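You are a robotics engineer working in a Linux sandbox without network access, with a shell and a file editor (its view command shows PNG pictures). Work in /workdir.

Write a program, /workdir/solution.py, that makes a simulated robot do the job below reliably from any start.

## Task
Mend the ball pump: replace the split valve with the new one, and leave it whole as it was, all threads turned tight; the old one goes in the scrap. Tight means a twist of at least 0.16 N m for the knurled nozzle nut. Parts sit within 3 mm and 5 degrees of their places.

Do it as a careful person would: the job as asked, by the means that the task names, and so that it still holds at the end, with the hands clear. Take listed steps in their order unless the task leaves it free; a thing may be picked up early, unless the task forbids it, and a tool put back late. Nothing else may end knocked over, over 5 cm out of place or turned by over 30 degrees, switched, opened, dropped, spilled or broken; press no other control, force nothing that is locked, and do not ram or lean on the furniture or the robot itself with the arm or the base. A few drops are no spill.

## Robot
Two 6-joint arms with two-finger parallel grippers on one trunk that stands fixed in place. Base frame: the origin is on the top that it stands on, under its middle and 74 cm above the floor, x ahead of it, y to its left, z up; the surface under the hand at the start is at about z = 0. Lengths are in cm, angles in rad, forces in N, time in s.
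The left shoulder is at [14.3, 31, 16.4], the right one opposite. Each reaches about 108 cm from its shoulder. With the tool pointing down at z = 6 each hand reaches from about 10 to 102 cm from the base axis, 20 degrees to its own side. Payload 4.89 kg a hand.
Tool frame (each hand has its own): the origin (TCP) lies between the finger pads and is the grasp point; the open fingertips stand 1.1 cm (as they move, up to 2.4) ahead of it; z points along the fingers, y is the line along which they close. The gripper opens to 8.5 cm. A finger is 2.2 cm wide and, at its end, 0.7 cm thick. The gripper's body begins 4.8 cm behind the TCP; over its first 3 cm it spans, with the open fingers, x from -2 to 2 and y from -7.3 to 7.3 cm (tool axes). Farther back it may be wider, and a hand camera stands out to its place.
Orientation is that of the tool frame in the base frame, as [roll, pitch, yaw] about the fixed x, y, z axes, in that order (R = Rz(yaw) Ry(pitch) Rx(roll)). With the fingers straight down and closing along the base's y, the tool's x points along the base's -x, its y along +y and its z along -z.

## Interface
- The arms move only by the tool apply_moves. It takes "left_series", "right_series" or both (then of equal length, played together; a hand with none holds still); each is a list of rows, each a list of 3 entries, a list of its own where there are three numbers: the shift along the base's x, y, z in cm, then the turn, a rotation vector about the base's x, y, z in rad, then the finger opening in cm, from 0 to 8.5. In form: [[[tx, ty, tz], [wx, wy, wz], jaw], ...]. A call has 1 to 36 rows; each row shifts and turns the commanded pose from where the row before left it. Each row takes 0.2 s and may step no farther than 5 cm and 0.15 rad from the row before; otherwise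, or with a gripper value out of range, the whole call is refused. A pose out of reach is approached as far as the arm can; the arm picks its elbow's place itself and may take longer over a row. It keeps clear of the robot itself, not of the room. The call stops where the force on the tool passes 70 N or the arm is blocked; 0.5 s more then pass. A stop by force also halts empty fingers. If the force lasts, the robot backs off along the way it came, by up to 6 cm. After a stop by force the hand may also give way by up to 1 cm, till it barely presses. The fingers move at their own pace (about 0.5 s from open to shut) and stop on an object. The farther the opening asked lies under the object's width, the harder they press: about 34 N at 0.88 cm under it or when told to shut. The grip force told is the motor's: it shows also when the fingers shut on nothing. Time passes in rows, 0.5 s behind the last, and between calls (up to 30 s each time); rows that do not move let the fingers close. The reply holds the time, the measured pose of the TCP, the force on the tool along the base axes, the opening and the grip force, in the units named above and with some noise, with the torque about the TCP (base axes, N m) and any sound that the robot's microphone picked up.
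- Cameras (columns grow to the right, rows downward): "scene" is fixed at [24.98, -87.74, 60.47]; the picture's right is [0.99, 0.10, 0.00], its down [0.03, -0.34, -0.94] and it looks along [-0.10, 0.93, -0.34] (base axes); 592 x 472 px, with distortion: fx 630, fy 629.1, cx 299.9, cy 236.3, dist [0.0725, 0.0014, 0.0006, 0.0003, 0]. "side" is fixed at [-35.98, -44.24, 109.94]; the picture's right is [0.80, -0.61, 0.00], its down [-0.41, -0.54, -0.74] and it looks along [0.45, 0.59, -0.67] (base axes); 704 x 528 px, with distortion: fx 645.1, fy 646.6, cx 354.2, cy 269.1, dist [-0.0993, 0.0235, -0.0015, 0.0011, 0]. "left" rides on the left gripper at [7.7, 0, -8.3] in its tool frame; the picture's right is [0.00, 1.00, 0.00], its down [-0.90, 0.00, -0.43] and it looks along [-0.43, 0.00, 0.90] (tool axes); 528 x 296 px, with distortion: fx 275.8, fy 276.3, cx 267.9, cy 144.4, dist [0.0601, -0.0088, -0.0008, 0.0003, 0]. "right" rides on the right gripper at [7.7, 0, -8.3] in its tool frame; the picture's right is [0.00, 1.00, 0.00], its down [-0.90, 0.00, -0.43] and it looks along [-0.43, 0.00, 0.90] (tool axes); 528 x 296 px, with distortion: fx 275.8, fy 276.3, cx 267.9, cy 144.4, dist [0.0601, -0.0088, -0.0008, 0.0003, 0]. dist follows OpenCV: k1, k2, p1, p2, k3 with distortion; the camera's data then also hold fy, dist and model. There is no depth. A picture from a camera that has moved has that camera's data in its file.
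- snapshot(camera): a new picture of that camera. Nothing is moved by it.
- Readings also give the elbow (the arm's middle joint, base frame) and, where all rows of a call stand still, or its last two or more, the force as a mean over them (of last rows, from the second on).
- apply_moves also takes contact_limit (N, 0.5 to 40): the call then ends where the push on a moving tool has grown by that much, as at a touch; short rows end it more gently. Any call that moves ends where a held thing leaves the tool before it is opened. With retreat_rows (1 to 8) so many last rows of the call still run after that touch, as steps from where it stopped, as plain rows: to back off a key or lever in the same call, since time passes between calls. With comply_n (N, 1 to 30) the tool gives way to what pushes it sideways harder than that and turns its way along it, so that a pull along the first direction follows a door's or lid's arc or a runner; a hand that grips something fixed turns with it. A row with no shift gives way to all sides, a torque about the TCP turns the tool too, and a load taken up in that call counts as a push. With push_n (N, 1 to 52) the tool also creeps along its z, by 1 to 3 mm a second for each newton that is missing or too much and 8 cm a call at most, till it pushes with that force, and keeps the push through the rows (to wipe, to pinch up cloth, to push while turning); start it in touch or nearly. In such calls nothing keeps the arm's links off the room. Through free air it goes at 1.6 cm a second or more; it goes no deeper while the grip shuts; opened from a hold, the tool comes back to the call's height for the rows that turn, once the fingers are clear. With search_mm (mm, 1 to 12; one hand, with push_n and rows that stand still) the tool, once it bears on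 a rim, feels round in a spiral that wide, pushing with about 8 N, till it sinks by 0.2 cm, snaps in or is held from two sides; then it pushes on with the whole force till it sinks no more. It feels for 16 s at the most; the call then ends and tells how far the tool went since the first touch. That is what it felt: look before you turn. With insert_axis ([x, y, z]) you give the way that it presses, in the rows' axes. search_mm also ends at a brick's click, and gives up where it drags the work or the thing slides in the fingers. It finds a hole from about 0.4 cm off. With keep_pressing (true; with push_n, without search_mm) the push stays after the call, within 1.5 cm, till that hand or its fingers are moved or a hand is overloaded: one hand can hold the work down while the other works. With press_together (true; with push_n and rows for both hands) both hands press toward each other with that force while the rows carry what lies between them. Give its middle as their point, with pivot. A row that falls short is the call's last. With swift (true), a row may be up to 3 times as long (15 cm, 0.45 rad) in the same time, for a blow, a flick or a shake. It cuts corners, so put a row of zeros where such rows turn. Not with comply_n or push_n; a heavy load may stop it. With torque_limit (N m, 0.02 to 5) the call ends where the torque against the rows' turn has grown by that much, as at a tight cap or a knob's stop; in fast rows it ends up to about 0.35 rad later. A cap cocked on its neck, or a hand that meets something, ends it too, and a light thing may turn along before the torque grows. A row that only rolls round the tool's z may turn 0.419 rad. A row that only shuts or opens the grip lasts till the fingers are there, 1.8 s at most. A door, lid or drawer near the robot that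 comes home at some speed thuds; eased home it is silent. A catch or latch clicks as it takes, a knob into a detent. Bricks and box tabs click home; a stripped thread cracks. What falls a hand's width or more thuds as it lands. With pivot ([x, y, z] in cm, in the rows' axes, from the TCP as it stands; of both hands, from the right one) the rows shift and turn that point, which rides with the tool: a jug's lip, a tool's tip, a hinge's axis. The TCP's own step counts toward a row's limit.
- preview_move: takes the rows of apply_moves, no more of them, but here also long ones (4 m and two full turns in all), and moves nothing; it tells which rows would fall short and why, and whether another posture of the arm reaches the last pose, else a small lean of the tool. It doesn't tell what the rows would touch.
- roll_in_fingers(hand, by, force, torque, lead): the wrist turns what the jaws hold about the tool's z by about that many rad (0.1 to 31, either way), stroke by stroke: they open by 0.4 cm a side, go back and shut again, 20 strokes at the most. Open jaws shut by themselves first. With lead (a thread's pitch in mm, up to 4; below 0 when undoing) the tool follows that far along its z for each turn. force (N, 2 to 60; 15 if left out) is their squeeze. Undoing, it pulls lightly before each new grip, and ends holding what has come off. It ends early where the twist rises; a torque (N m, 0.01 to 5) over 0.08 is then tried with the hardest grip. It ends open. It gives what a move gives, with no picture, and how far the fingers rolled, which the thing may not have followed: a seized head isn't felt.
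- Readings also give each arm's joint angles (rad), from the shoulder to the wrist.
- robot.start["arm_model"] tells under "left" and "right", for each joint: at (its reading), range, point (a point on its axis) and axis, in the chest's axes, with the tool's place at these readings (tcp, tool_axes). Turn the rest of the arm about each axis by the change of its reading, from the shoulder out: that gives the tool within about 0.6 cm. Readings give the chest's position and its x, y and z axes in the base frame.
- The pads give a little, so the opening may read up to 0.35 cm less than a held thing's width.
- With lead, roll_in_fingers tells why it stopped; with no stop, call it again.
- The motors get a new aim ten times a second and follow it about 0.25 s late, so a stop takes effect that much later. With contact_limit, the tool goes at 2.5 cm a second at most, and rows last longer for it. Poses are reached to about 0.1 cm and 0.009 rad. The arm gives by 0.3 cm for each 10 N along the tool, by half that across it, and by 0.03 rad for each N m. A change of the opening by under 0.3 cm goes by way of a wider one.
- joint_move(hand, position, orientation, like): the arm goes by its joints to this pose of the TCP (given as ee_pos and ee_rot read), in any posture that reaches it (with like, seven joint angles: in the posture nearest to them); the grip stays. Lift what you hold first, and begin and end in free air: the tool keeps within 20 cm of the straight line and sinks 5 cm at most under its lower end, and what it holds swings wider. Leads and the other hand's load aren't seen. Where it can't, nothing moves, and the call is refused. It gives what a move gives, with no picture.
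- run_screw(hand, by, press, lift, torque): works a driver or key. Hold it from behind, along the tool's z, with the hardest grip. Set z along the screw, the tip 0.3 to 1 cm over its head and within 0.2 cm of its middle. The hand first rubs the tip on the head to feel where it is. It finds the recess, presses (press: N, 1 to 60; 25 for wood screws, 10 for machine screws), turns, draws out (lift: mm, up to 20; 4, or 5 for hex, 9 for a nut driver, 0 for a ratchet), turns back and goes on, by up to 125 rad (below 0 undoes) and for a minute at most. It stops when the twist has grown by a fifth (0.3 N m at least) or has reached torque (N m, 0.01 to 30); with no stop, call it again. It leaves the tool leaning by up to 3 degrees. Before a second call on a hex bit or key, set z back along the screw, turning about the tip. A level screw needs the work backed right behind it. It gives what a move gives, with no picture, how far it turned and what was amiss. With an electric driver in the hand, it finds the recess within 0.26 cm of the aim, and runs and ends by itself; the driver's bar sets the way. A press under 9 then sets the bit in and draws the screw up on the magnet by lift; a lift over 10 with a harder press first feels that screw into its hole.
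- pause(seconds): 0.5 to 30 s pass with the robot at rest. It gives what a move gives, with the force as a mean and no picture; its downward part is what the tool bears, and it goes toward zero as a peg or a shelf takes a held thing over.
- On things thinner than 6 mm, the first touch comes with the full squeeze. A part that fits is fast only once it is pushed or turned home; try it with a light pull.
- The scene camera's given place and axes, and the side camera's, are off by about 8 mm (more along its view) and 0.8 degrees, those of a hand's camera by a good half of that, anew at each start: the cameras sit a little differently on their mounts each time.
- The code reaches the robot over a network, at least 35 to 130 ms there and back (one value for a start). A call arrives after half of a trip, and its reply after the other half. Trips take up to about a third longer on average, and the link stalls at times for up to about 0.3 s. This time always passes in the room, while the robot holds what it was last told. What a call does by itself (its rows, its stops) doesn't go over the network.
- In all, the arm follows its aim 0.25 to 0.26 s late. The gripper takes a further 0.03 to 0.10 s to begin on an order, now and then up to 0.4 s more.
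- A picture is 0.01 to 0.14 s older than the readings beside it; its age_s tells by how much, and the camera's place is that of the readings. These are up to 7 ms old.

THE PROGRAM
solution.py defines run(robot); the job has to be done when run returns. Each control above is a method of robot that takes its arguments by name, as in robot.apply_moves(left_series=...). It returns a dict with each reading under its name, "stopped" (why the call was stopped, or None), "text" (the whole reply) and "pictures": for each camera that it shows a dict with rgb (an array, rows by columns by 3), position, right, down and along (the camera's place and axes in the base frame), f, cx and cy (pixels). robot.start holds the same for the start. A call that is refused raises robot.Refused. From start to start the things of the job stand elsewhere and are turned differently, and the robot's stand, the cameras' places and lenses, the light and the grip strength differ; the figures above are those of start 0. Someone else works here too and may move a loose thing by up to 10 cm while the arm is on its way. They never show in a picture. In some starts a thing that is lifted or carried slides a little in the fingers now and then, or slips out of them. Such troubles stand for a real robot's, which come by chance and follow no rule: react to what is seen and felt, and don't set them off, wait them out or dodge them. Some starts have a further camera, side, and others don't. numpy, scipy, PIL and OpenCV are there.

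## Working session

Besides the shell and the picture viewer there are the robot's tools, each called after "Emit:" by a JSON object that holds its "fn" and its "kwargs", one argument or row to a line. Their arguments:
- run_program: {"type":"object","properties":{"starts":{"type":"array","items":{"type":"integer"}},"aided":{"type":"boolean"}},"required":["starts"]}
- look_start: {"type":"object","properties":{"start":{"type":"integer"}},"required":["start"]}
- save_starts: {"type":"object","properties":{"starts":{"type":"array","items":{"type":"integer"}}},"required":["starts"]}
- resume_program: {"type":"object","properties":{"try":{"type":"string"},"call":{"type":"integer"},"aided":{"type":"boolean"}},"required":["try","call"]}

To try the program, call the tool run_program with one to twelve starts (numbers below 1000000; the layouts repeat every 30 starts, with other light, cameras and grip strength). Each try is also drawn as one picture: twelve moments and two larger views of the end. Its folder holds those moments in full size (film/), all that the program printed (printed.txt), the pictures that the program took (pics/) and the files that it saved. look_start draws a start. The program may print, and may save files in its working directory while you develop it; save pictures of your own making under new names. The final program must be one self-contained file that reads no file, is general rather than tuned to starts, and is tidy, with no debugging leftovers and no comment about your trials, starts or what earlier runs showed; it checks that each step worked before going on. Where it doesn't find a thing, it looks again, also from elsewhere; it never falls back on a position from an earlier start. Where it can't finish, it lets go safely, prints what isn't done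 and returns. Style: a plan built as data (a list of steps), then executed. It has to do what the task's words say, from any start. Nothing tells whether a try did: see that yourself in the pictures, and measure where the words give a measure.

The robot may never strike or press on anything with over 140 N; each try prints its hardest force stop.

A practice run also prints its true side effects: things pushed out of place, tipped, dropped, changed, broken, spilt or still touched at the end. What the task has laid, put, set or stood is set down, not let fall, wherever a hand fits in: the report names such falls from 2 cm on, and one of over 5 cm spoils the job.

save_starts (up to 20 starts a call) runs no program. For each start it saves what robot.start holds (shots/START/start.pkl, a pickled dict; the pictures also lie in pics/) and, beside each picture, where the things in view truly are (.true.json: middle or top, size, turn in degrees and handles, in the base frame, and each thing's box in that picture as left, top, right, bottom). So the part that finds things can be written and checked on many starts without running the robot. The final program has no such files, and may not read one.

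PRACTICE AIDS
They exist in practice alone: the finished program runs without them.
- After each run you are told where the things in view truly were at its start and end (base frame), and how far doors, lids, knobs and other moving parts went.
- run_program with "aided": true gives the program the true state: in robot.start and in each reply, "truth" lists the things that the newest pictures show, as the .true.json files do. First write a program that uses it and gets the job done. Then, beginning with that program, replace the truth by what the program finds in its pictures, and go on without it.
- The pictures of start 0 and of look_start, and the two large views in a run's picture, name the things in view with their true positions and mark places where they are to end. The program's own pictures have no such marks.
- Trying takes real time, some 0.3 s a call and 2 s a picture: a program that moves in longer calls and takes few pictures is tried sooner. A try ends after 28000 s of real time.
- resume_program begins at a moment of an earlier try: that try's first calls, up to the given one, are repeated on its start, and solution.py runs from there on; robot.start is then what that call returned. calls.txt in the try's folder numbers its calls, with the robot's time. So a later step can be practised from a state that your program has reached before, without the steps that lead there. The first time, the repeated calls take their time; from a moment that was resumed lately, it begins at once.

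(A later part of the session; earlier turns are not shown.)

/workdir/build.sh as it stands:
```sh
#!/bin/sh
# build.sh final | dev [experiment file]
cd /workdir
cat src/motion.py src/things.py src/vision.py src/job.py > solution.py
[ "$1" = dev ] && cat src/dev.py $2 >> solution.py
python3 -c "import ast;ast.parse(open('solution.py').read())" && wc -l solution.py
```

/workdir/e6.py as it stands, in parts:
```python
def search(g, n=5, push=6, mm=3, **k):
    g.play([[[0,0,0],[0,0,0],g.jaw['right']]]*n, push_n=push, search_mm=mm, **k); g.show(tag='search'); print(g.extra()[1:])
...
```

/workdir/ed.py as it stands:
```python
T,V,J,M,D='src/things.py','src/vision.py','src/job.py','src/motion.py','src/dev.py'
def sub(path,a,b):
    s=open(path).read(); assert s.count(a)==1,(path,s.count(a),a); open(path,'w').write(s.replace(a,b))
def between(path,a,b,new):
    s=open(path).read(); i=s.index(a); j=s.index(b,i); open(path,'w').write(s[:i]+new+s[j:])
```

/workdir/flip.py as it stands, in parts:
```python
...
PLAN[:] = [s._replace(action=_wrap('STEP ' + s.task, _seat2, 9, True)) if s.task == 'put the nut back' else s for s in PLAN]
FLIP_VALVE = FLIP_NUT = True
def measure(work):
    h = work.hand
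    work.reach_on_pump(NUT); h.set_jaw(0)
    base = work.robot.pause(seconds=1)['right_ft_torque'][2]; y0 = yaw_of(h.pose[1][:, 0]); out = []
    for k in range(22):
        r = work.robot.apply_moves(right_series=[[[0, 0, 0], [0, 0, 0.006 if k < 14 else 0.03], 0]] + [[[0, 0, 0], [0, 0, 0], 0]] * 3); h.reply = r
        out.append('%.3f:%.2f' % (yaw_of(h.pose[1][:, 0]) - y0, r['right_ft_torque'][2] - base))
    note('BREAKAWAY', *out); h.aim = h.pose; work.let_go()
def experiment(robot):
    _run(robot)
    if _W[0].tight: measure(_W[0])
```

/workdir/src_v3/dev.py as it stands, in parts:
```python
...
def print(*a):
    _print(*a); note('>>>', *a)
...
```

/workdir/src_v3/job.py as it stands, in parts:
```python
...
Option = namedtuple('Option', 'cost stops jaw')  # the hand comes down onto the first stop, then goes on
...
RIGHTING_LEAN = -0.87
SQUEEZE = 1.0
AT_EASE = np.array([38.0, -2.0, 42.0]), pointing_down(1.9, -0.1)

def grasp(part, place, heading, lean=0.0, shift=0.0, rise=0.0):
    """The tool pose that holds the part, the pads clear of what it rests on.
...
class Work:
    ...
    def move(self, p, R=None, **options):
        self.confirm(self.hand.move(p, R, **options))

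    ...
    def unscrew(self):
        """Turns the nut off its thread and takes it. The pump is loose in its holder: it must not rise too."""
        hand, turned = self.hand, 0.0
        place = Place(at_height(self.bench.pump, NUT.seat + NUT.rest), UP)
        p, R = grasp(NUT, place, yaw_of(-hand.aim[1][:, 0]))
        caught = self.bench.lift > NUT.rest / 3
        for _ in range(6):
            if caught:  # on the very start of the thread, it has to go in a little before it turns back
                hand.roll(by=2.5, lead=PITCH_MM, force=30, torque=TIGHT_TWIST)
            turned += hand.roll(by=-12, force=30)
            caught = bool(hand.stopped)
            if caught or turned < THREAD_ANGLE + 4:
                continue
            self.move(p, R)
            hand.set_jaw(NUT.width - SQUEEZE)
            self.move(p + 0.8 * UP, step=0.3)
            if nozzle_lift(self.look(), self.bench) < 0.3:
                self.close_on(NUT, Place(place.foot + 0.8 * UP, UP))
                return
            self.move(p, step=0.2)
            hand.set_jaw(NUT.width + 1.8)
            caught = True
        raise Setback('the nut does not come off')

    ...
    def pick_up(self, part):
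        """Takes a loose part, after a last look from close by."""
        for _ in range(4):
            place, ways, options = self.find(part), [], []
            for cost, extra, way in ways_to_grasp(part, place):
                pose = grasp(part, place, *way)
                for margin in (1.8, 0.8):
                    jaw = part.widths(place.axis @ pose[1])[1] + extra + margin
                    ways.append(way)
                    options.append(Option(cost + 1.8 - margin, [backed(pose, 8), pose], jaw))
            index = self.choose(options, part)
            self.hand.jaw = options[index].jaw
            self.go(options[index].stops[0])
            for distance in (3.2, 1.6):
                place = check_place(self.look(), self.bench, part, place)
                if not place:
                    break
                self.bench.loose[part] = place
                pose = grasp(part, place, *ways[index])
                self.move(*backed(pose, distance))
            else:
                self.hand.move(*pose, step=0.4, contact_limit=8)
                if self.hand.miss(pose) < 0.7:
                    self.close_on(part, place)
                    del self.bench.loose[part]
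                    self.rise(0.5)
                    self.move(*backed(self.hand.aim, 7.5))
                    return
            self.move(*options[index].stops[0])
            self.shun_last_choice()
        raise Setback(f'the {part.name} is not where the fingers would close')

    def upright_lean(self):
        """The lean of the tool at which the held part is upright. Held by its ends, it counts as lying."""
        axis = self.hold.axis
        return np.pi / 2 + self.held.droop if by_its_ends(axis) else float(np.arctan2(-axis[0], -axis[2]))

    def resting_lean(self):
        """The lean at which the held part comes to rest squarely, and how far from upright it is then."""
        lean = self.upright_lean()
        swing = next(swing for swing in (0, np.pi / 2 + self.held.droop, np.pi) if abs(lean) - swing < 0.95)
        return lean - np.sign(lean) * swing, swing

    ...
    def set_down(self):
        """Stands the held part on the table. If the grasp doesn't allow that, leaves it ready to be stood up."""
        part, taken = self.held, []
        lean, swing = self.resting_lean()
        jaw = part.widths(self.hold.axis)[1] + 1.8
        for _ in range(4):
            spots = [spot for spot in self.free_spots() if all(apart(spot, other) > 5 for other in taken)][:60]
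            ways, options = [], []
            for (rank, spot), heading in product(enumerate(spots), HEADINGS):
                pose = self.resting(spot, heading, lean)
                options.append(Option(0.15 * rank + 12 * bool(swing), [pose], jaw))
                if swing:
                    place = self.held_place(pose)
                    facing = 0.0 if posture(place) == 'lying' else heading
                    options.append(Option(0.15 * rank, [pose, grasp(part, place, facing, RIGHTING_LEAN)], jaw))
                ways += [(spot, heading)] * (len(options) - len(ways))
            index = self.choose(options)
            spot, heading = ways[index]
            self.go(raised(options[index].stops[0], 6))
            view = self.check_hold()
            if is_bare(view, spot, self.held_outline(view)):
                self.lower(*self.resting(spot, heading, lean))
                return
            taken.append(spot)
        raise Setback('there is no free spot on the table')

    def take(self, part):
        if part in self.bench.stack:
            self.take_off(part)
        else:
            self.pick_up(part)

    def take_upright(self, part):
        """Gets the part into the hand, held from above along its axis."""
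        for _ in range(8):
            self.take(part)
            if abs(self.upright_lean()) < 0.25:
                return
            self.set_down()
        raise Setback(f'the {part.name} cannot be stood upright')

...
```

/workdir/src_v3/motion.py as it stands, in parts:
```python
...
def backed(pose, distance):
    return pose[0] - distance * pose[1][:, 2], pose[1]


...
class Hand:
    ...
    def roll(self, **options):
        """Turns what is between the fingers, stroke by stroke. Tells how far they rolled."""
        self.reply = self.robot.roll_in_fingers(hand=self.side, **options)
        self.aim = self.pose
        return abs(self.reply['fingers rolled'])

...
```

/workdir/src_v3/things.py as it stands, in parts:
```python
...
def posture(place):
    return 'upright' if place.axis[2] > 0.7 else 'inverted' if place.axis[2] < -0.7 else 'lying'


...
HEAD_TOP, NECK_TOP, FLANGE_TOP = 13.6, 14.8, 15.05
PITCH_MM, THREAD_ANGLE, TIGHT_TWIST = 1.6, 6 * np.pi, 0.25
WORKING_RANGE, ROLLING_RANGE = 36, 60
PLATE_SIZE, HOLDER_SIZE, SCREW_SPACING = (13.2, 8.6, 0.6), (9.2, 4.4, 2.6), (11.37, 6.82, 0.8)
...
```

```bash
cd /workdir && python3 - <<'E'
from ed import *
sub(T,"PITCH_MM, THREAD_ANGLE, TIGHT_TWIST = 1.6, 6 * np.pi, 0.25\n","PITCH_MM, THREAD_ANGLE = 1.6, 6 * np.pi\nTIGHT_TWIST, LOOSENING_TWIST = 0.25, 0.6\n")
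sub(J,"turned += hand.roll(by=-12, force=30)","turned += hand.roll(by=-12, force=30, torque=LOOSENING_TWIST)")
sub(J,"""                    facing = 0.0 if posture(place) == 'lying' else heading
                    options.append(Option(0.15 * rank, [pose, grasp(part, place, facing, RIGHTING_LEAN)], jaw))
""","""                    righting = grasp(part, place, 0.0 if posture(place) == 'lying' else heading, RIGHTING_LEAN)
                    options.append(Option(0.15 * rank, [pose, righting, backed(righting, APPROACH + 1.5)], jaw))
""")
sub(J,"SQUEEZE = 1.0\n","APPROACH, SQUEEZE = 8.0, 1.0\n")
sub(J,"[backed(pose, 8), pose]","[backed(pose, APPROACH), pose]")
sub(J,"self.move(*backed(self.hand.aim, 7.5))","self.move(*backed(self.hand.aim, APPROACH - 0.5))")
sub(J,"""        for _ in range(8):
            self.take(part)
            if abs(self.upright_lean()) < 0.25:
                return
            self.set_down()
""","""        swing = np.inf
        for _ in range(8):
            laid, before = self.chosen, swing
            self.take(part)
            if abs(self.upright_lean()) < 0.25:
                return
            swing = self.resting_lean()[1]
            if swing == before:  # laying it down like that has brought it no nearer to standing
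                self.shunned.append(laid)
            self.set_down()
""")
s=open('flip.py').read()
s=s.replace("FLIP_VALVE = FLIP_NUT = True","FLIP_VALVE, FLIP_NUT = True, False").replace("    if _W[0].tight: measure(_W[0])\n","")
open('flipv.py','w').write(s)
E
./build.sh dev flipv.py
```

```text
1776 solution.py
```

Emit:
{"fn": "run_program", "kwargs": {
  "starts": [26,0,1,2,3,4,5,6,7,8],
  "aided": true
}}

```text
start 26: the program ran to its end; ended at 748 s after 311 calls; force stops 0; side effects: none; picture: runs/031_start26/film.png
truly, at the start (base frame, cm): valve middle [11.7, 5.2, 1.2], turned 85.0 degrees; pump nozzle middle [17.0, 20.0, 17.3], turned -90.0 degrees; knurled nozzle nut middle [17.0, 20.0, 14.8], turned -90.0 degrees; scrap top [20.2, 40.1, 0.4], turned -109.0 degrees; wiring chart middle [51.4, -45.0, 13.3], turned -90.0 degrees; insulating tape middle [53.0, -12.0, 1.0], turned -90.0 degrees; scrap tray middle [20.2, 40.1, 1.4], turned -109.0 degrees
truly, at the end (base frame, cm): valve middle [17.0, 20.0, 14.8], turned 118.0 degrees; pump nozzle middle [17.0, 20.0, 17.3], turned -91.0 degrees; knurled nozzle nut middle [17.0, 20.0, 14.8], turned -148.0 degrees; split valve middle [21.1, 39.9, 1.6], turned -30.0 degrees; scrap top [20.2, 40.1, 0.4], turned -109.0 degrees; leaflet middle [37.9, 15.6, 13.3], turned -89.0 degrees; insulating tape middle [53.0, -12.0, 1.0], turned -90.0 degrees
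The pump is mended and the split valve is in the scrap.

start 0: the program ran to its end; ended at 663 s after 296 calls; force stops 0; side effects: none; picture: runs/031_start0/film.png
truly, at the start (base frame, cm): valve middle [3.9, 17.6, 1.2], turned 80.0 degrees; pump nozzle middle [17.0, 20.0, 17.3], turned -90.0 degrees; knurled nozzle nut middle [17.0, 20.0, 14.8], turned -90.0 degrees; scrap top [24.1, 37.3, 0.4], turned -75.0 degrees; leaflet middle [44.9, 20.0, 13.3], turned -89.0 degrees; pump body middle [17.0, 20.0, 7.9], turned -90.0 degrees
truly, at the end (base frame, cm): valve middle [17.0, 20.0, 14.8], turned -30.0 degrees; pump nozzle middle [17.0, 20.0, 17.3], turned -87.0 degrees; knurled nozzle nut middle [17.0, 20.0, 14.8], turned -149.0 degrees; split valve middle [24.2, 37.4, 1.6], turned -92.0 degrees; scrap top [24.1, 37.3, 0.4], turned -75.0 degrees; leaflet middle [44.9, 20.0, 13.3], turned -89.0 degrees; insulating tape middle [53.0, -12.0, 1.0], turned -90.0 degrees
The pump is mended and the split valve is in the scrap.

start 1: the program ran to its end; ended at 751 s after 336 calls; force stops 0; side effects: none; picture: runs/031_start1/film.png
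truly, at the start (base frame, cm): valve middle [15.8, 5.0, 1.2], turned 38.0 degrees; pump nozzle middle [17.0, 20.0, 17.3], turned -90.0 degrees; knurled nozzle nut middle [17.0, 20.0, 14.8], turned -90.0 degrees; scrap top [4.3, 24.9, 0.4], turned 111.0 degrees; leaflet middle [45.4, 19.5, 13.3], turned -93.0 degrees; insulating tape middle [53.0, -12.0, 1.0], turned -90.0 degrees
truly, at the end (base frame, cm): valve middle [17.0, 20.0, 14.8], turned 163.0 degrees; pump nozzle middle [17.0, 20.0, 17.3], turned -89.0 degrees; knurled nozzle nut middle [17.0, 20.0, 14.8], turned 161.0 degrees; split valve middle [4.3, 25.0, 1.6], turned -91.0 degrees; scrap top [4.3, 24.9, 0.4], turned 111.0 degrees; leaflet middle [45.4, 19.5, 13.3], turned -93.0 degrees; insulating tape middle [53.0, -12.0, 1.0], turned -90.0 degrees
Setback: the nozzle nut has slipped out of the fingers.
The pump is mended and the split valve is in the scrap.

start 2: the program ran to its end; ended at 832 s after 404 calls; force stops 0; side effects: none; picture: runs/031_start2/film.png
truly, at the start (base frame, cm): valve middle [2.6, 25.7, 1.2], turned -15.0 degrees; pump nozzle middle [17.0, 20.0, 17.3], turned -90.0 degrees; knurled nozzle nut middle [17.0, 20.0, 14.8], turned -90.0 degrees; wiring chart middle [51.4, -45.0, 13.3], turned -90.0 degrees; insulating tape middle [53.0, -12.0, 1.0], turned -90.0 degrees; leaflet middle [44.5, 20.9, 13.3], turned -79.0 degrees
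truly, at the end (base frame, cm): pump nozzle middle [17.0, 20.0, 17.3], turned -42.0 degrees; knurled nozzle nut middle [17.0, 20.0, 14.8], turned -148.0 degrees; split valve middle [20.5, 36.7, 1.6], turned -110.0 degrees; scrap top [19.3, 36.4, 0.4], turned -77.0 degrees; leaflet middle [44.5, 20.9, 13.3], turned -79.0 degrees; insulating tape middle [53.0, -12.0, 1.0], turned -90.0 degrees
Setback: the nozzle nut has slipped out of the fingers.
Setback: the nozzle has slipped out of the fingers.
Setback: the new valve has slipped out of the fingers.
Setback: the new valve has slipped out of the fingers.
Setback: the new valve has slipped out of the fingers.
The pump is mended and the split valve is in the scrap.

start 3: the program ran to its end; ended at 731 s after 311 calls; force stops 0; side effects: none; picture: runs/031_start3/film.png
truly, at the start (base frame, cm): valve middle [9.6, 16.0, 1.2], turned -14.0 degrees; pump nozzle middle [17.0, 25.0, 17.3], turned -90.0 degrees; knurled nozzle nut middle [17.0, 25.0, 14.8], turned -90.0 degrees; scrap top [18.8, 39.6, 0.4], turned -86.0 degrees; wiring chart middle [51.4, -40.0, 13.3], turned -90.0 degrees; leaflet middle [39.9, 26.2, 13.3], turned -94.0 degrees; pump body middle [17.0, 25.0, 7.9], turned -90.0 degrees; scrap tray middle [18.8, 39.6, 1.4], turned -86.0 degrees; insulating tape middle [53.0, -7.0, 1.0], turned -90.0 degrees
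truly, at the end (base frame, cm): valve middle [17.0, 25.0, 14.8], turned -22.0 degrees; pump nozzle middle [17.0, 25.0, 17.3], turned -87.0 degrees; knurled nozzle nut middle [17.0, 25.0, 14.8], turned 145.0 degrees; split valve middle [19.6, 39.7, 1.6], turned 17.0 degrees; scrap top [18.8, 39.6, 0.4], turned -86.0 degrees; insulating tape middle [53.0, -7.0, 1.0], turned -90.0 degrees; leaflet middle [39.9, 26.2, 13.3], turned -94.0 degrees
The pump is mended and the split valve is in the scrap.

start 4: the program ran to its end; ended at 537 s after 214 calls; force stops 0; side effects: none; picture: runs/031_start4/film.png
truly, at the start (base frame, cm): valve middle [17.4, 36.1, 1.2], turned 1.0 degrees; pump nozzle middle [17.0, 20.0, 17.3], turned -90.0 degrees; knurled nozzle nut middle [17.0, 20.0, 14.8], turned -90.0 degrees; scrap top [29.6, 27.4, 0.4], turned -78.0 degrees; leaflet middle [49.8, 24.3, 13.3], turned -94.0 degrees; insulating tape middle [53.0, -12.0, 1.0], turned -90.0 degrees
truly, at the end (base frame, cm): pump nozzle middle [17.0, 20.0, 17.3], turned -102.0 degrees; knurled nozzle nut middle [17.0, 20.0, 14.8], turned -145.0 degrees; split valve middle [29.7, 27.4, 1.6], turned -105.0 degrees; scrap top [29.6, 27.4, 0.4], turned -78.0 degrees; leaflet middle [49.8, 24.3, 13.3], turned -94.0 degrees; insulating tape middle [53.0, -12.0, 1.0], turned -90.0 degrees
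The pump is mended and the split valve is in the scrap.

start 5: the program ran to its end; ended at 686 s after 320 calls; force stops 0; side effects: none; picture: runs/031_start5/film.png
truly, at the start (base frame, cm): valve middle [24.6, 28.0, 1.2], turned 69.0 degrees; pump nozzle middle [17.0, 20.0, 17.3], turned -90.0 degrees; knurled nozzle nut middle [17.0, 20.0, 14.8], turned -90.0 degrees; wiring chart middle [51.4, -45.0, 13.3], turned -90.0 degrees; insulating tape middle [53.0, -12.0, 1.0], turned -90.0 degrees; yellow plug middle [18.9, -28.2, 0.7], turned -90.0 degrees; yellow plug middle [18.9, -22.8, 0.7], turned -90.0 degrees
truly, at the end (base frame, cm): valve middle [17.0, 20.0, 14.8], turned 145.0 degrees; pump nozzle middle [17.0, 20.0, 17.3], turned -94.0 degrees; knurled nozzle nut middle [17.0, 20.0, 14.8], turned -130.0 degrees; split valve middle [21.7, 39.3, 1.6], turned -120.0 degrees; scrap top [21.7, 39.2, 0.4], turned -68.0 degrees; leaflet middle [46.1, 15.6, 13.3], turned -74.0 degrees; insulating tape middle [53.0, -12.0, 1.0], turned -90.0 degrees
Setback: the new valve has slipped out of the fingers.
The pump is mended and the split valve is in the scrap.

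start 6: the program ran to its end; ended at 729 s after 304 calls; force stops 0; side effects: none; picture: runs/031_start6/film.png
truly, at the start (base frame, cm): valve middle [24.8, 19.4, 1.2], turned -62.0 degrees; pump nozzle middle [17.0, 20.0, 17.3], turned -90.0 degrees; knurled nozzle nut middle [17.0, 20.0, 14.8], turned -90.0 degrees; scrap top [18.5, 36.3, 0.4], turned -92.0 degrees; wiring chart middle [51.4, -45.0, 13.3], turned -90.0 degrees; insulating tape middle [53.0, -12.0, 1.0], turned -90.0 degrees; leaflet middle [40.8, 20.8, 13.3], turned -82.0 degrees
truly, at the end (base frame, cm): valve middle [17.0, 20.0, 14.8], turned 145.0 degrees; pump nozzle middle [17.0, 20.0, 17.3], turned -90.0 degrees; knurled nozzle nut middle [17.0, 20.0, 14.8], turned -144.0 degrees; split valve middle [18.5, 36.7, 1.6], turned -59.0 degrees; scrap top [18.5, 36.3, 0.4], turned -92.0 degrees; leaflet middle [40.8, 20.8, 13.3], turned -82.0 degrees; insulating tape middle [53.0, -12.0, 1.0], turned -90.0 degrees
The pump is mended and the split valve is in the scrap.

start 7: the program ran to its end; ended at 737 s after 303 calls; force stops 0; side effects: none; picture: runs/031_start7/film.png
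truly, at the start (base frame, cm): valve middle [15.6, 7.1, 1.2], turned -164.0 degrees; pump nozzle middle [17.0, 20.0, 17.3], turned -90.0 degrees; knurled nozzle nut middle [17.0, 20.0, 14.8], turned -90.0 degrees; scrap top [22.1, 40.8, 0.4], turned -101.0 degrees; leaflet middle [41.2, 19.4, 13.3], turned -92.0 degrees; insulating tape middle [53.0, -12.0, 1.0], turned -90.0 degrees
truly, at the end (base frame, cm): valve middle [17.0, 20.0, 14.8], turned -138.0 degrees; pump nozzle middle [17.0, 20.0, 17.3], turned -90.0 degrees; knurled nozzle nut middle [17.0, 20.0, 14.8], turned -150.0 degrees; split valve middle [22.2, 40.8, 1.6], turned -104.0 degrees; scrap top [22.1, 40.8, 0.4], turned -101.0 degrees; leaflet middle [41.2, 19.4, 13.3], turned -92.0 degrees; insulating tape middle [53.0, -12.0, 1.0], turned -90.0 degrees
The pump is mended and the split valve is in the scrap.

start 8: the program ran to its end; ended at 609 s after 242 calls; force stops 0; side effects: none; picture: runs/031_start8/film.png
truly, at the start (base frame, cm): valve middle [3.9, 9.1, 1.2], turned -79.0 degrees; pump nozzle middle [17.0, 20.0, 17.3], turned -90.0 degrees; knurled nozzle nut middle [17.0, 20.0, 14.8], turned -90.0 degrees; scrap top [21.5, 40.4, 0.4], turned -61.0 degrees; ream of paper middle [-5.0, 84.8, 38.3], turned 2.0 degrees; wiring chart middle [51.4, -45.0, 13.3], turned -90.0 degrees; insulating tape middle [53.0, -12.0, 1.0], turned -90.0 degrees
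truly, at the end (base frame, cm): valve middle [17.0, 20.0, 14.8], turned -85.0 degrees; pump nozzle middle [17.0, 20.0, 17.3], turned -73.0 degrees; knurled nozzle nut middle [17.0, 20.0, 14.8], turned -159.0 degrees; split valve middle [21.5, 40.4, 1.6], turned -114.0 degrees; scrap top [21.6, 40.4, 0.4], turned -61.0 degrees; ream of paper middle [-5.0, 84.8, 38.3], turned 2.0 degrees; leaflet middle [44.2, 25.9, 13.3], turned -81.0 degrees; insulating tape middle [53.0, -12.0, 1.0], turned -90.0 degrees
The pump is mended and the split valve is in the scrap.
```

```bash
cd /workdir; cat > cyc.py <<'E'
import sys,glob,re
for d in sorted(glob.glob(sys.argv[1])):
    s=open(d+'/out.txt').read()
    out=[]
    for l in s.split('\n'):
        if 'STEP' in l: out.append('|')
        m=re.search(r'hold (new valve|nozzle nut|nozzle|split valve) .* lean (\S+)',l)
        if m and out[-1]!=m.group(2): out.append(m.group(2))
        if '>>>' in l and 'mended' not in l: out.append('['+l.split('>>> ')[1][9:40]+']')
        if 'shows_dimple' in l: out.append('D' if 'True' in l else 'd')
        if 'FOLLOW FAILED' in l: out.append('FF')
        if ' roll ' in l and ('too hard' in l): out.append('H')
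    print(d[5:],' '.join(out))
E
python3 cyc.py 'runs/031_*'; grep -h " roll " runs/031_*/out.txt | sed 's/.*\] [0-9.]* //' | sort | uniq -c
```

```text
031_start0 | | D | 0.00 | 0.00 | 0.00 | D D 2.35 0.78 d d 2.35 0.78 D 0.00 | -0.00 | 0.00 | | |
031_start1 | | D | -0.00 | -0.00 | 0.00 | D D 2.35 0.70 d d 2.35 0.70 D 0.00 | -0.00 | 0.30 FF [the nozzle nut has slipped out ] | 0.00 | | |
031_start2 | | D | -0.01 [the nozzle nut has slipped out ] | | -0.00 [the nozzle has slipped out of t] | -0.00 | -0.00 | D D -3.14 D -0.00 FF [the new valve has slipped out o] | 0.70 d d 2.27 FF [the new valve has slipped out o] | 1.57 0.79 [the new valve has slipped out o] | D -0.00 | -0.00 | 0.00 | | |
031_start26 | | D | 0.00 | -0.00 | 0.00 | D D 2.27 0.70 d d 2.27 0.70 D -0.10 | -0.00 | -0.00 | | |
031_start3 | | D | -0.00 | -0.00 | 0.00 | D D 2.27 0.78 d d 2.27 0.78 D -0.10 | 0.00 | -0.00 | | |
031_start4 | | D | 0.00 | -0.00 | -0.00 | D D D 0.00 | 0.00 | 0.00 | | |
031_start5 | | D | -0.00 | -0.00 | 0.00 | D D 2.27 FF [the new valve has slipped out o] | 1.57 0.71 D 0.00 | -0.00 | 0.00 | | |
031_start6 | | D | 0.00 | -0.00 | 0.00 | D D 2.35 0.70 d d 2.27 0.70 D -0.10 | -0.00 | 0.00 | | |
031_start7 | | D | 0.00 | -0.00 | 0.00 | D D 2.35 0.79 d d 2.35 0.70 D -0.10 | 0.00 | 0.00 | | |
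031_start8 | | D | -0.00 | -0.00 | -0.00 | D D D -0.20 | -0.00 | 0.00 | | |
     30 
     10 the twist at the wrist rose to the torque asked for
```

Emit:
{"fn": "run_program", "kwargs": {
  "starts": [9,10,11,12,13,14,15,16,17,18],
  "aided": true
}}

```text
start 9: the program ran to its end; ended at 684 s after 313 calls; force stops 0; side effects: none; picture: runs/032_start9/film.png
truly, at the start (base frame, cm): valve middle [28.3, 23.0, 1.2], turned 142.0 degrees; pump nozzle middle [17.0, 20.0, 17.3], turned -90.0 degrees; knurled nozzle nut middle [17.0, 20.0, 14.8], turned -90.0 degrees; scrap top [22.5, 36.2, 0.4], turned -59.0 degrees; leaflet middle [44.4, 24.0, 13.3], turned -92.0 degrees; insulating tape middle [53.0, -12.0, 1.0], turned -90.0 degrees; pump body middle [17.0, 20.0, 7.9], turned -90.0 degrees; scrap tray middle [22.5, 36.2, 1.4], turned -59.0 degrees
truly, at the end (base frame, cm): valve middle [17.0, 20.0, 14.8], turned -23.0 degrees; pump nozzle middle [17.0, 20.0, 17.3], turned -88.0 degrees; knurled nozzle nut middle [17.0, 20.0, 14.8], turned -142.0 degrees; split valve middle [22.5, 36.3, 1.6], turned -92.0 degrees; scrap top [22.5, 36.2, 0.4], turned -59.0 degrees; leaflet middle [44.4, 24.0, 13.3], turned -92.0 degrees; insulating tape middle [53.0, -12.0, 1.0], turned -90.0 degrees
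The pump is mended and the split valve is in the scrap.

start 10: the program ran to its end; ended at 702 s after 306 calls; force stops 0; side effects: none; picture: runs/032_start10/film.png
truly, at the start (base frame, cm): valve middle [24.3, 27.1, 1.2], turned -25.0 degrees; pump nozzle middle [17.0, 20.0, 17.3], turned -90.0 degrees; knurled nozzle nut middle [17.0, 20.0, 14.8], turned -90.0 degrees; scrap top [20.6, 39.6, 0.4], turned -84.0 degrees; wiring chart middle [51.4, -45.0, 13.3], turned -90.0 degrees; insulating tape middle [53.0, -12.0, 1.0], turned -90.0 degrees; yellow plug middle [18.9, -28.2, 0.7], turned -90.0 degrees; yellow plug middle [18.9, -22.8, 0.7], turned -90.0 degrees; blue plug middle [18.9, -35.8, 0.7], turned -90.0 degrees
truly, at the end (base frame, cm): valve middle [17.0, 20.0, 14.8], turned 145.0 degrees; pump nozzle middle [17.0, 20.0, 17.3], turned -91.0 degrees; knurled nozzle nut middle [17.0, 20.0, 14.8], turned -150.0 degrees; split valve middle [21.8, 39.7, 1.6], turned 42.0 degrees; scrap top [20.6, 39.6, 0.4], turned -84.0 degrees; leaflet middle [42.0, 25.5, 13.3], turned -84.0 degrees; insulating tape middle [53.0, -12.0, 1.0], turned -90.0 degrees
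The pump is mended and the split valve is in the scrap.

start 11: the program ran to its end; ended at 813 s after 369 calls; force stops 0; side effects: none; picture: runs/032_start11/film.png
truly, at the start (base frame, cm): valve middle [21.8, 9.8, 1.2], turned -103.0 degrees; pump nozzle middle [17.0, 20.0, 17.3], turned -90.0 degrees; knurled nozzle nut middle [17.0, 20.0, 14.8], turned -90.0 degrees; scrap top [2.5, 19.2, 0.4], turned -167.0 degrees; leaflet middle [38.0, 21.3, 13.3], turned -99.0 degrees; pump body middle [17.0, 20.0, 7.9], turned -90.0 degrees; insulating tape middle [53.0, -12.0, 1.0], turned -90.0 degrees
truly, at the end (base frame, cm): valve middle [17.0, 20.0, 14.8], turned -68.0 degrees; pump nozzle middle [17.0, 20.0, 17.3], turned -83.0 degrees; knurled nozzle nut middle [17.0, 20.0, 14.8], turned -151.0 degrees; split valve middle [2.2, 20.3, 1.6], turned -92.0 degrees; scrap top [2.5, 19.2, 0.4], turned -167.0 degrees; leaflet middle [38.0, 21.3, 13.3], turned -99.0 degrees; insulating tape middle [53.0, -12.0, 1.0], turned -90.0 degrees
The pump is mended and the split valve is in the scrap.

start 12: the program ran to its end; ended at 580 s after 242 calls; force stops 0; side effects: none; picture: runs/032_start12/film.png
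truly, at the start (base frame, cm): valve middle [13.6, 29.4, 1.2], turned -168.0 degrees; pump nozzle middle [17.0, 20.0, 17.3], turned -90.0 degrees; knurled nozzle nut middle [17.0, 20.0, 14.8], turned -90.0 degrees; scrap top [2.0, 23.8, 0.4], turned 89.0 degrees; ream of paper middle [-5.0, 84.8, 38.3], turned 2.0 degrees; leaflet middle [37.9, 22.2, 13.3], turned -97.0 degrees
truly, at the end (base frame, cm): valve middle [17.0, 20.0, 14.8], turned -83.0 degrees; pump nozzle middle [17.0, 20.0, 17.3], turned -92.0 degrees; knurled nozzle nut middle [17.0, 20.0, 14.8], turned -167.0 degrees; split valve middle [2.1, 24.0, 1.6], turned -105.0 degrees; scrap top [2.0, 23.8, 0.4], turned 89.0 degrees; ream of paper middle [-5.0, 84.8, 38.3], turned 2.0 degrees; leaflet middle [37.9, 22.2, 13.3], turned -97.0 degrees; insulating tape middle [53.0, -12.0, 1.0], turned -90.0 degrees
The pump is mended and the split valve is in the scrap.

start 13: the program ran to its end; ended at 522 s after 217 calls; force stops 0; side effects: none; picture: runs/032_start13/film.png
truly, at the start (base frame, cm): valve middle [26.7, 14.1, 1.2], turned 161.0 degrees; pump nozzle middle [17.0, 20.0, 17.3], turned -90.0 degrees; knurled nozzle nut middle [17.0, 20.0, 14.8], turned -90.0 degrees; scrap top [23.4, 38.0, 0.4], turned -92.0 degrees; ream of paper middle [-5.0, 84.8, 38.3], turned 2.0 degrees; leaflet middle [41.0, 18.1, 13.3], turned -89.0 degrees; pump body middle [17.0, 20.0, 7.9], turned -90.0 degrees
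truly, at the end (base frame, cm): valve middle [17.0, 20.0, 14.8], turned -170.0 degrees; pump nozzle middle [17.0, 20.0, 17.3], turned -89.0 degrees; knurled nozzle nut middle [17.0, 20.0, 14.8], turned -166.0 degrees; split valve middle [23.4, 38.0, 1.6], turned -94.0 degrees; scrap top [23.4, 37.9, 0.4], turned -92.0 degrees; ream of paper middle [-5.0, 84.8, 38.3], turned 2.0 degrees; leaflet middle [41.0, 18.1, 13.3], turned -89.0 degrees; insulating tape middle [53.0, -12.0, 1.0], turned -90.0 degrees
The pump is mended and the split valve is in the scrap.

start 14: the program ran to its end; ended at 707 s after 298 calls; force stops 0; side effects: none; picture: runs/032_start14/film.png
truly, at the start (base frame, cm): valve middle [9.6, 10.0, 1.2], turned -57.0 degrees; pump nozzle middle [17.0, 20.0, 17.3], turned -90.0 degrees; knurled nozzle nut middle [17.0, 20.0, 14.8], turned -90.0 degrees; wiring chart middle [51.4, -45.0, 13.3], turned -90.0 degrees; leaflet middle [39.9, 25.6, 13.3], turned -90.0 degrees; insulating tape middle [53.0, -12.0, 1.0], turned -90.0 degrees
truly, at the end (base frame, cm): pump nozzle middle [17.0, 20.0, 17.3], turned -85.0 degrees; knurled nozzle nut middle [17.0, 20.0, 14.8], turned -164.0 degrees; split valve middle [20.4, 41.9, 1.6], turned -29.0 degrees; scrap top [20.6, 41.6, 0.4], turned -85.0 degrees; leaflet middle [39.9, 25.6, 13.3], turned -90.0 degrees; insulating tape middle [53.0, -12.0, 1.0], turned -90.0 degrees
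The pump is mended and the split valve is in the scrap.

start 15: the program ran to its end; ended at 692 s after 317 calls; force stops 0; side effects: none; picture: runs/032_start15/film.png
truly, at the start (base frame, cm): valve middle [4.1, 23.5, 1.2], turned 10.0 degrees; pump nozzle middle [17.0, 20.0, 17.3], turned -90.0 degrees; knurled nozzle nut middle [17.0, 20.0, 14.8], turned -90.0 degrees; scrap top [17.4, 34.8, 0.4], turned -90.0 degrees; wiring chart middle [51.4, -45.0, 13.3], turned -90.0 degrees; insulating tape middle [53.0, -12.0, 1.0], turned -90.0 degrees
truly, at the end (base frame, cm): pump nozzle middle [17.0, 20.0, 17.3], turned -94.0 degrees; knurled nozzle nut middle [17.0, 20.0, 14.8], turned -144.0 degrees; split valve middle [17.3, 35.2, 1.6], turned -46.0 degrees; scrap top [17.4, 34.8, 0.4], turned -90.0 degrees; leaflet middle [46.5, 19.0, 13.3], turned -82.0 degrees; insulating tape middle [53.0, -12.0, 1.0], turned -90.0 degrees
Setback: the fingers have not closed on the new valve.
The pump is mended and the split valve is in the scrap.

start 16: the program ran to its end; ended at 698 s after 300 calls; force stops 0; side effects: none; picture: runs/032_start16/film.png
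truly, at the start (base frame, cm): valve middle [8.9, 17.7, 1.2], turned -157.0 degrees; pump nozzle middle [17.0, 25.0, 17.3], turned -90.0 degrees; knurled nozzle nut middle [17.0, 25.0, 14.8], turned -90.0 degrees; scrap top [23.7, 40.6, 0.4], turned -94.0 degrees; pump body middle [17.0, 25.0, 7.9], turned -90.0 degrees; leaflet middle [42.9, 30.7, 13.3], turned -83.0 degrees; insulating tape middle [53.0, -7.0, 1.0], turned -90.0 degrees; scrap tray middle [23.7, 40.6, 1.4], turned -94.0 degrees
truly, at the end (base frame, cm): valve middle [17.0, 25.0, 14.8], turned 175.0 degrees; pump nozzle middle [17.0, 25.0, 17.3], turned -90.0 degrees; knurled nozzle nut middle [17.0, 25.0, 14.8], turned -154.0 degrees; split valve middle [23.7, 40.8, 1.6], turned -105.0 degrees; scrap top [23.7, 40.6, 0.4], turned -94.0 degrees; insulating tape middle [53.0, -7.0, 1.0], turned -90.0 degrees
The pump is mended and the split valve is in the scrap.

start 17: the program ran to its end; ended at 718 s after 323 calls; force stops 0; side effects: none; picture: runs/032_start17/film.png
truly, at the start (base frame, cm): valve middle [5.7, 12.4, 1.2], turned -56.0 degrees; pump nozzle middle [17.0, 20.0, 17.3], turned -90.0 degrees; knurled nozzle nut middle [17.0, 20.0, 14.8], turned -90.0 degrees; scrap top [22.9, 35.7, 0.4], turned -108.0 degrees; leaflet middle [47.4, 20.5, 13.3], turned -97.0 degrees; pump body middle [17.0, 20.0, 7.9], turned -90.0 degrees; insulating tape middle [53.0, -12.0, 1.0], turned -90.0 degrees; scrap tray middle [22.9, 35.7, 1.4], turned -108.0 degrees
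truly, at the end (base frame, cm): valve middle [17.0, 20.0, 14.8], turned -117.0 degrees; pump nozzle middle [17.0, 20.0, 17.3], turned -102.0 degrees; knurled nozzle nut middle [17.0, 20.0, 14.8], turned -179.0 degrees; split valve middle [23.0, 35.8, 1.6], turned -71.0 degrees; scrap top [22.9, 35.7, 0.4], turned -108.0 degrees; leaflet middle [47.4, 20.5, 13.3], turned -97.0 degrees; insulating tape middle [53.0, -12.0, 1.0], turned -90.0 degrees
Setback: the nozzle has slipped out of the fingers.
The pump is mended and the split valve is in the scrap.

start 18: the program ran to its end; ended at 706 s after 296 calls; force stops 0; side effects: none; picture: runs/032_start18/film.png
truly, at the start (base frame, cm): valve middle [4.9, 9.3, 1.2], turned 131.0 degrees; pump nozzle middle [17.0, 20.0, 17.3], turned -90.0 degrees; knurled nozzle nut middle [17.0, 20.0, 14.8], turned -90.0 degrees; scrap top [19.3, 38.6, 0.4], turned -89.0 degrees; wiring chart middle [51.4, -45.0, 13.3], turned -90.0 degrees; insulating tape middle [53.0, -12.0, 1.0], turned -90.0 degrees
truly, at the end (base frame, cm): valve middle [17.0, 20.0, 14.8], turned 103.0 degrees; pump nozzle middle [16.9, 20.0, 17.3], turned -101.0 degrees; knurled nozzle nut middle [17.0, 20.0, 14.8], turned -161.0 degrees; split valve middle [18.9, 39.0, 1.6], turned -36.0 degrees; scrap top [19.3, 38.6, 0.4], turned -89.0 degrees; leaflet middle [43.6, 16.7, 13.3], turned -70.0 degrees; insulating tape middle [53.0, -12.0, 1.0], turned -90.0 degrees
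The pump is mended and the split valve is in the scrap.
```

Emit:
{"fn": "run_program", "kwargs": {
  "starts": [19,20,21,22,23,24,25,27,28,29],
  "aided": true
}}

```text
start 19: the program ran to its end; ended at 732 s after 310 calls; force stops 0; side effects: none; picture: runs/033_start19/film.png
truly, at the start (base frame, cm): valve middle [17.2, 29.5, 1.2], turned 77.0 degrees; pump nozzle middle [17.0, 20.0, 17.3], turned -90.0 degrees; knurled nozzle nut middle [17.0, 20.0, 14.8], turned -90.0 degrees; scrap top [2.2, 21.9, 0.4], turned 76.0 degrees; leaflet middle [49.3, 14.5, 13.3], turned -88.0 degrees; pump body middle [17.0, 20.0, 7.9], turned -90.0 degrees
truly, at the end (base frame, cm): valve middle [17.0, 20.0, 14.8], turned 106.0 degrees; pump nozzle middle [17.0, 20.0, 17.3], turned -79.0 degrees; knurled nozzle nut middle [17.0, 20.0, 14.8], turned 162.0 degrees; split valve middle [2.3, 21.9, 1.6], turned -58.0 degrees; scrap top [2.2, 21.9, 0.4], turned 76.0 degrees; leaflet middle [49.3, 14.5, 13.3], turned -88.0 degrees; insulating tape middle [53.0, -12.0, 1.0], turned -90.0 degrees
Setback: the nozzle has slipped out of the fingers.
The pump is mended and the split valve is in the scrap.

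start 20: the program ran to its end; ended at 549 s after 231 calls; force stops 0; side effects: none; picture: runs/033_start20/film.png
truly, at the start (base frame, cm): valve middle [3.5, 24.7, 1.2], turned -157.0 degrees; pump nozzle middle [17.0, 20.0, 17.3], turned -90.0 degrees; knurled nozzle nut middle [17.0, 20.0, 14.8], turned -90.0 degrees; scrap top [27.2, 35.3, 0.4], turned -83.0 degrees; ream of paper middle [-5.0, 84.8, 38.3], turned 2.0 degrees; leaflet middle [46.7, 26.6, 13.3], turned -95.0 degrees; insulating tape middle [53.0, -12.0, 1.0], turned -90.0 degrees
truly, at the end (base frame, cm): valve middle [17.0, 20.0, 14.8], turned -141.0 degrees; pump nozzle middle [17.0, 20.0, 17.3], turned -90.0 degrees; knurled nozzle nut middle [17.0, 20.0, 14.8], turned -151.0 degrees; split valve middle [27.2, 35.3, 1.6], turned -104.0 degrees; scrap top [27.2, 35.3, 0.4], turned -83.0 degrees; ream of paper middle [-5.0, 84.8, 38.3], turned 2.0 degrees; insulating tape middle [53.0, -12.0, 1.0], turned -90.0 degrees
The pump is mended and the split valve is in the scrap.

start 21: the program ran to its end; ended at 673 s after 310 calls; force stops 0; side effects: none; picture: runs/033_start21/film.png
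truly, at the start (base frame, cm): valve middle [11.2, 8.8, 1.2], turned -138.0 degrees; pump nozzle middle [17.0, 20.0, 17.3], turned -90.0 degrees; knurled nozzle nut middle [17.0, 20.0, 14.8], turned -90.0 degrees; scrap top [25.7, 37.2, 0.4], turned -76.0 degrees; ream of paper middle [-5.0, 84.8, 38.3], turned 2.0 degrees; leaflet middle [44.4, 22.8, 13.3], turned -86.0 degrees; insulating tape middle [53.0, -12.0, 1.0], turned -90.0 degrees
truly, at the end (base frame, cm): valve middle [17.0, 20.0, 14.8], turned 176.0 degrees; pump nozzle middle [16.9, 20.0, 17.3], turned -90.0 degrees; knurled nozzle nut middle [17.0, 20.0, 14.8], turned -153.0 degrees; split valve middle [25.8, 37.4, 1.6], turned -104.0 degrees; scrap top [25.7, 37.2, 0.4], turned -76.0 degrees; ream of paper middle [-5.0, 84.8, 38.3], turned 2.0 degrees; leaflet middle [44.4, 22.8, 13.3], turned -86.0 degrees; insulating tape middle [53.0, -12.0, 1.0], turned -90.0 degrees
The pump is mended and the split valve is in the scrap.

start 22: the program ran to its end; ended at 735 s after 321 calls; force stops 0; side effects: none; picture: runs/033_start22/film.png
truly, at the start (base frame, cm): valve middle [28.9, 29.9, 1.2], turned 162.0 degrees; pump nozzle middle [17.0, 20.0, 17.3], turned -90.0 degrees; knurled nozzle nut middle [17.0, 20.0, 14.8], turned -90.0 degrees; leaflet middle [46.4, 24.0, 13.3], turned -95.0 degrees; insulating tape middle [53.0, -12.0, 1.0], turned -90.0 degrees; pump body middle [17.0, 20.0, 7.9], turned -90.0 degrees
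truly, at the end (base frame, cm): valve middle [17.0, 20.0, 14.8], turned 178.0 degrees; pump nozzle middle [17.0, 20.0, 17.3], turned -90.0 degrees; knurled nozzle nut middle [17.0, 20.0, 14.8], turned -149.0 degrees; split valve middle [22.1, 39.1, 1.6], turned -119.0 degrees; scrap top [22.1, 38.9, 0.4], turned -93.0 degrees; leaflet middle [46.4, 24.0, 13.3], turned -95.0 degrees; insulating tape middle [53.0, -12.0, 1.0], turned -90.0 degrees
The pump is mended and the split valve is in the scrap.

start 23: the program ran to its end; ended at 757 s after 314 calls; force stops 0; side effects: none; picture: runs/033_start23/film.png
truly, at the start (base frame, cm): valve middle [22.7, 25.0, 1.2], turned 161.0 degrees; pump nozzle middle [17.0, 20.0, 17.3], turned -90.0 degrees; knurled nozzle nut middle [17.0, 20.0, 14.8], turned -90.0 degrees; scrap top [17.9, 37.5, 0.4], turned -96.0 degrees; ream of paper middle [-5.0, 84.8, 38.3], turned 2.0 degrees; wiring chart middle [51.4, -45.0, 13.3], turned -90.0 degrees; insulating tape middle [53.0, -12.0, 1.0], turned -90.0 degrees
truly, at the end (base frame, cm): pump nozzle middle [17.0, 20.0, 17.3], turned -89.0 degrees; knurled nozzle nut middle [17.0, 20.0, 14.8], turned -150.0 degrees; split valve middle [18.8, 37.5, 1.6], turned 2.0 degrees; scrap top [17.9, 37.6, 0.4], turned -96.0 degrees; ream of paper middle [-5.0, 84.8, 38.3], turned 2.0 degrees; leaflet middle [40.4, 24.3, 13.3], turned -84.0 degrees; insulating tape middle [53.0, -12.0, 1.0], turned -90.0 degrees
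The pump is mended and the split valve is in the scrap.

start 24: the program ran to its end; ended at 734 s after 302 calls; force stops 0; side effects: none; picture: runs/033_start24/film.png
truly, at the start (base frame, cm): valve middle [7.8, 7.1, 1.2], turned -62.0 degrees; pump nozzle middle [17.0, 20.0, 17.3], turned -90.0 degrees; knurled nozzle nut middle [17.0, 20.0, 14.8], turned -90.0 degrees; scrap top [19.7, 37.6, 0.4], turned -94.0 degrees; wiring chart middle [51.4, -45.0, 13.3], turned -90.0 degrees; insulating tape middle [53.0, -12.0, 1.0], turned -90.0 degrees; leaflet middle [45.1, 21.0, 13.3], turned -109.0 degrees
truly, at the end (base frame, cm): pump nozzle middle [17.0, 20.0, 17.3], turned -84.0 degrees; knurled nozzle nut middle [17.0, 20.0, 14.8], turned -153.0 degrees; split valve middle [20.6, 37.5, 1.6], turned 39.0 degrees; scrap top [19.7, 37.6, 0.4], turned -94.0 degrees; leaflet middle [45.1, 21.0, 13.3], turned -109.0 degrees; insulating tape middle [53.0, -12.0, 1.0], turned -90.0 degrees
Setback: the new valve has slipped out of the fingers.
The pump is mended and the split valve is in the scrap.

start 25: the program ran to its end; ended at 594 s after 236 calls; force stops 0; side effects: none; picture: runs/033_start25/film.png
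truly, at the start (base frame, cm): valve middle [9.8, 30.2, 1.2], turned -32.0 degrees; pump nozzle middle [17.0, 20.0, 17.3], turned -90.0 degrees; knurled nozzle nut middle [17.0, 20.0, 14.8], turned -90.0 degrees; scrap top [23.1, 39.8, 0.4], turned -124.0 degrees; leaflet middle [43.2, 22.0, 13.3], turned -93.0 degrees; pump body middle [17.0, 20.0, 7.9], turned -90.0 degrees; insulating tape middle [53.0, -12.0, 1.0], turned -90.0 degrees
truly, at the end (base frame, cm): valve middle [17.0, 20.0, 14.8], turned -5.0 degrees; pump nozzle middle [17.0, 20.0, 17.3], turned -93.0 degrees; knurled nozzle nut middle [17.0, 20.0, 14.8], turned -142.0 degrees; split valve middle [23.0, 40.0, 1.6], turned -88.0 degrees; scrap top [23.1, 39.8, 0.4], turned -124.0 degrees; leaflet middle [43.2, 22.0, 13.3], turned -93.0 degrees; insulating tape middle [53.0, -12.0, 1.0], turned -90.0 degrees
The pump is mended and the split valve is in the scrap.

start 27: the program ran to its end; ended at 404 s after 146 calls; force stops 0; side effects: none; picture: runs/033_start27/film.png
truly, at the start (base frame, cm): valve middle [9.2, 23.1, 1.2], turned -116.0 degrees; pump nozzle middle [17.0, 20.0, 17.3], turned -90.0 degrees; knurled nozzle nut middle [17.0, 20.0, 14.8], turned -90.0 degrees; leaflet middle [44.8, 13.8, 13.3], turned -91.0 degrees; insulating tape middle [53.0, -12.0, 1.0], turned -90.0 degrees; scrap tray middle [25.3, 35.1, 1.4], turned -115.0 degrees
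truly, at the end (base frame, cm): valve middle [4.4, 24.2, 1.2], turned -116.0 degrees; pump nozzle middle [19.1, -4.0, 2.5], turned -115.0 degrees; knurled nozzle nut middle [19.0, 6.0, 0.9], turned -165.0 degrees; split valve middle [25.4, 35.3, 1.6], turned -104.0 degrees; scrap top [25.3, 35.1, 0.4], turned -115.0 degrees; pump body middle [17.0, 20.0, 7.9], turned -90.0 degrees
Setback: the hand did not get where it was sent (out of reach).
Setback: the hand did not get where it was sent (out of reach).
Setback: the hand did not get where it was sent (out of reach).
Setback: the hand did not get where it was sent (out of reach).
Setback: the hand did not get where it was sent (out of reach).
Setback: the hand did not get where it was sent (out of reach).
Not done: put the new valve in; put the nozzle back; put the nut back; turn the nut tight; see that the split valve is still in the scrap; take the hand away.

start 28: the program ran to its end; ended at 579 s after 235 calls; force stops 0; side effects: none; picture: runs/033_start28/film.png
truly, at the start (base frame, cm): valve middle [25.3, 25.4, 1.2], turned 62.0 degrees; pump nozzle middle [17.0, 20.0, 17.3], turned -90.0 degrees; knurled nozzle nut middle [17.0, 20.0, 14.8], turned -90.0 degrees; scrap top [1.1, 21.8, 0.4], turned -85.0 degrees; leaflet middle [45.1, 19.2, 13.3], turned -102.0 degrees; pump body middle [17.0, 20.0, 7.9], turned -90.0 degrees; insulating tape middle [53.0, -12.0, 1.0], turned -90.0 degrees
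truly, at the end (base frame, cm): valve middle [17.0, 20.0, 14.8], turned 76.0 degrees; pump nozzle middle [17.0, 20.0, 17.3], turned -92.0 degrees; knurled nozzle nut middle [17.0, 20.0, 14.8], turned -149.0 degrees; split valve middle [1.2, 21.9, 1.6], turned -90.0 degrees; scrap top [1.1, 21.8, 0.4], turned -85.0 degrees; leaflet middle [45.1, 19.2, 13.3], turned -102.0 degrees; insulating tape middle [53.0, -12.0, 1.0], turned -90.0 degrees
The pump is mended and the split valve is in the scrap.

start 29: the program ran to its end; ended at 683 s after 299 calls; force stops 0; side effects: none; picture: runs/033_start29/film.png
truly, at the start (base frame, cm): valve middle [24.4, 29.4, 1.2], turned 78.0 degrees; pump nozzle middle [17.0, 20.0, 17.3], turned -90.0 degrees; knurled nozzle nut middle [17.0, 20.0, 14.8], turned -90.0 degrees; scrap top [26.1, 39.2, 0.4], turned -118.0 degrees; scrap tray middle [26.1, 39.2, 1.4], turned -118.0 degrees; leaflet middle [49.5, 19.8, 13.3], turned -86.0 degrees; pump body middle [17.0, 20.0, 7.9], turned -90.0 degrees; insulating tape middle [53.0, -12.0, 1.0], turned -90.0 degrees
truly, at the end (base frame, cm): valve middle [17.0, 20.0, 14.8], turned -135.0 degrees; pump nozzle middle [17.0, 20.0, 17.3], turned -73.0 degrees; knurled nozzle nut middle [17.0, 20.0, 14.8], turned -146.0 degrees; split valve middle [26.1, 39.4, 1.6], turned -105.0 degrees; scrap top [26.1, 39.2, 0.4], turned -118.0 degrees; leaflet middle [49.5, 19.8, 13.3], turned -86.0 degrees; insulating tape middle [53.0, -12.0, 1.0], turned -90.0 degrees
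The pump is mended and the split valve is in the scrap.
```

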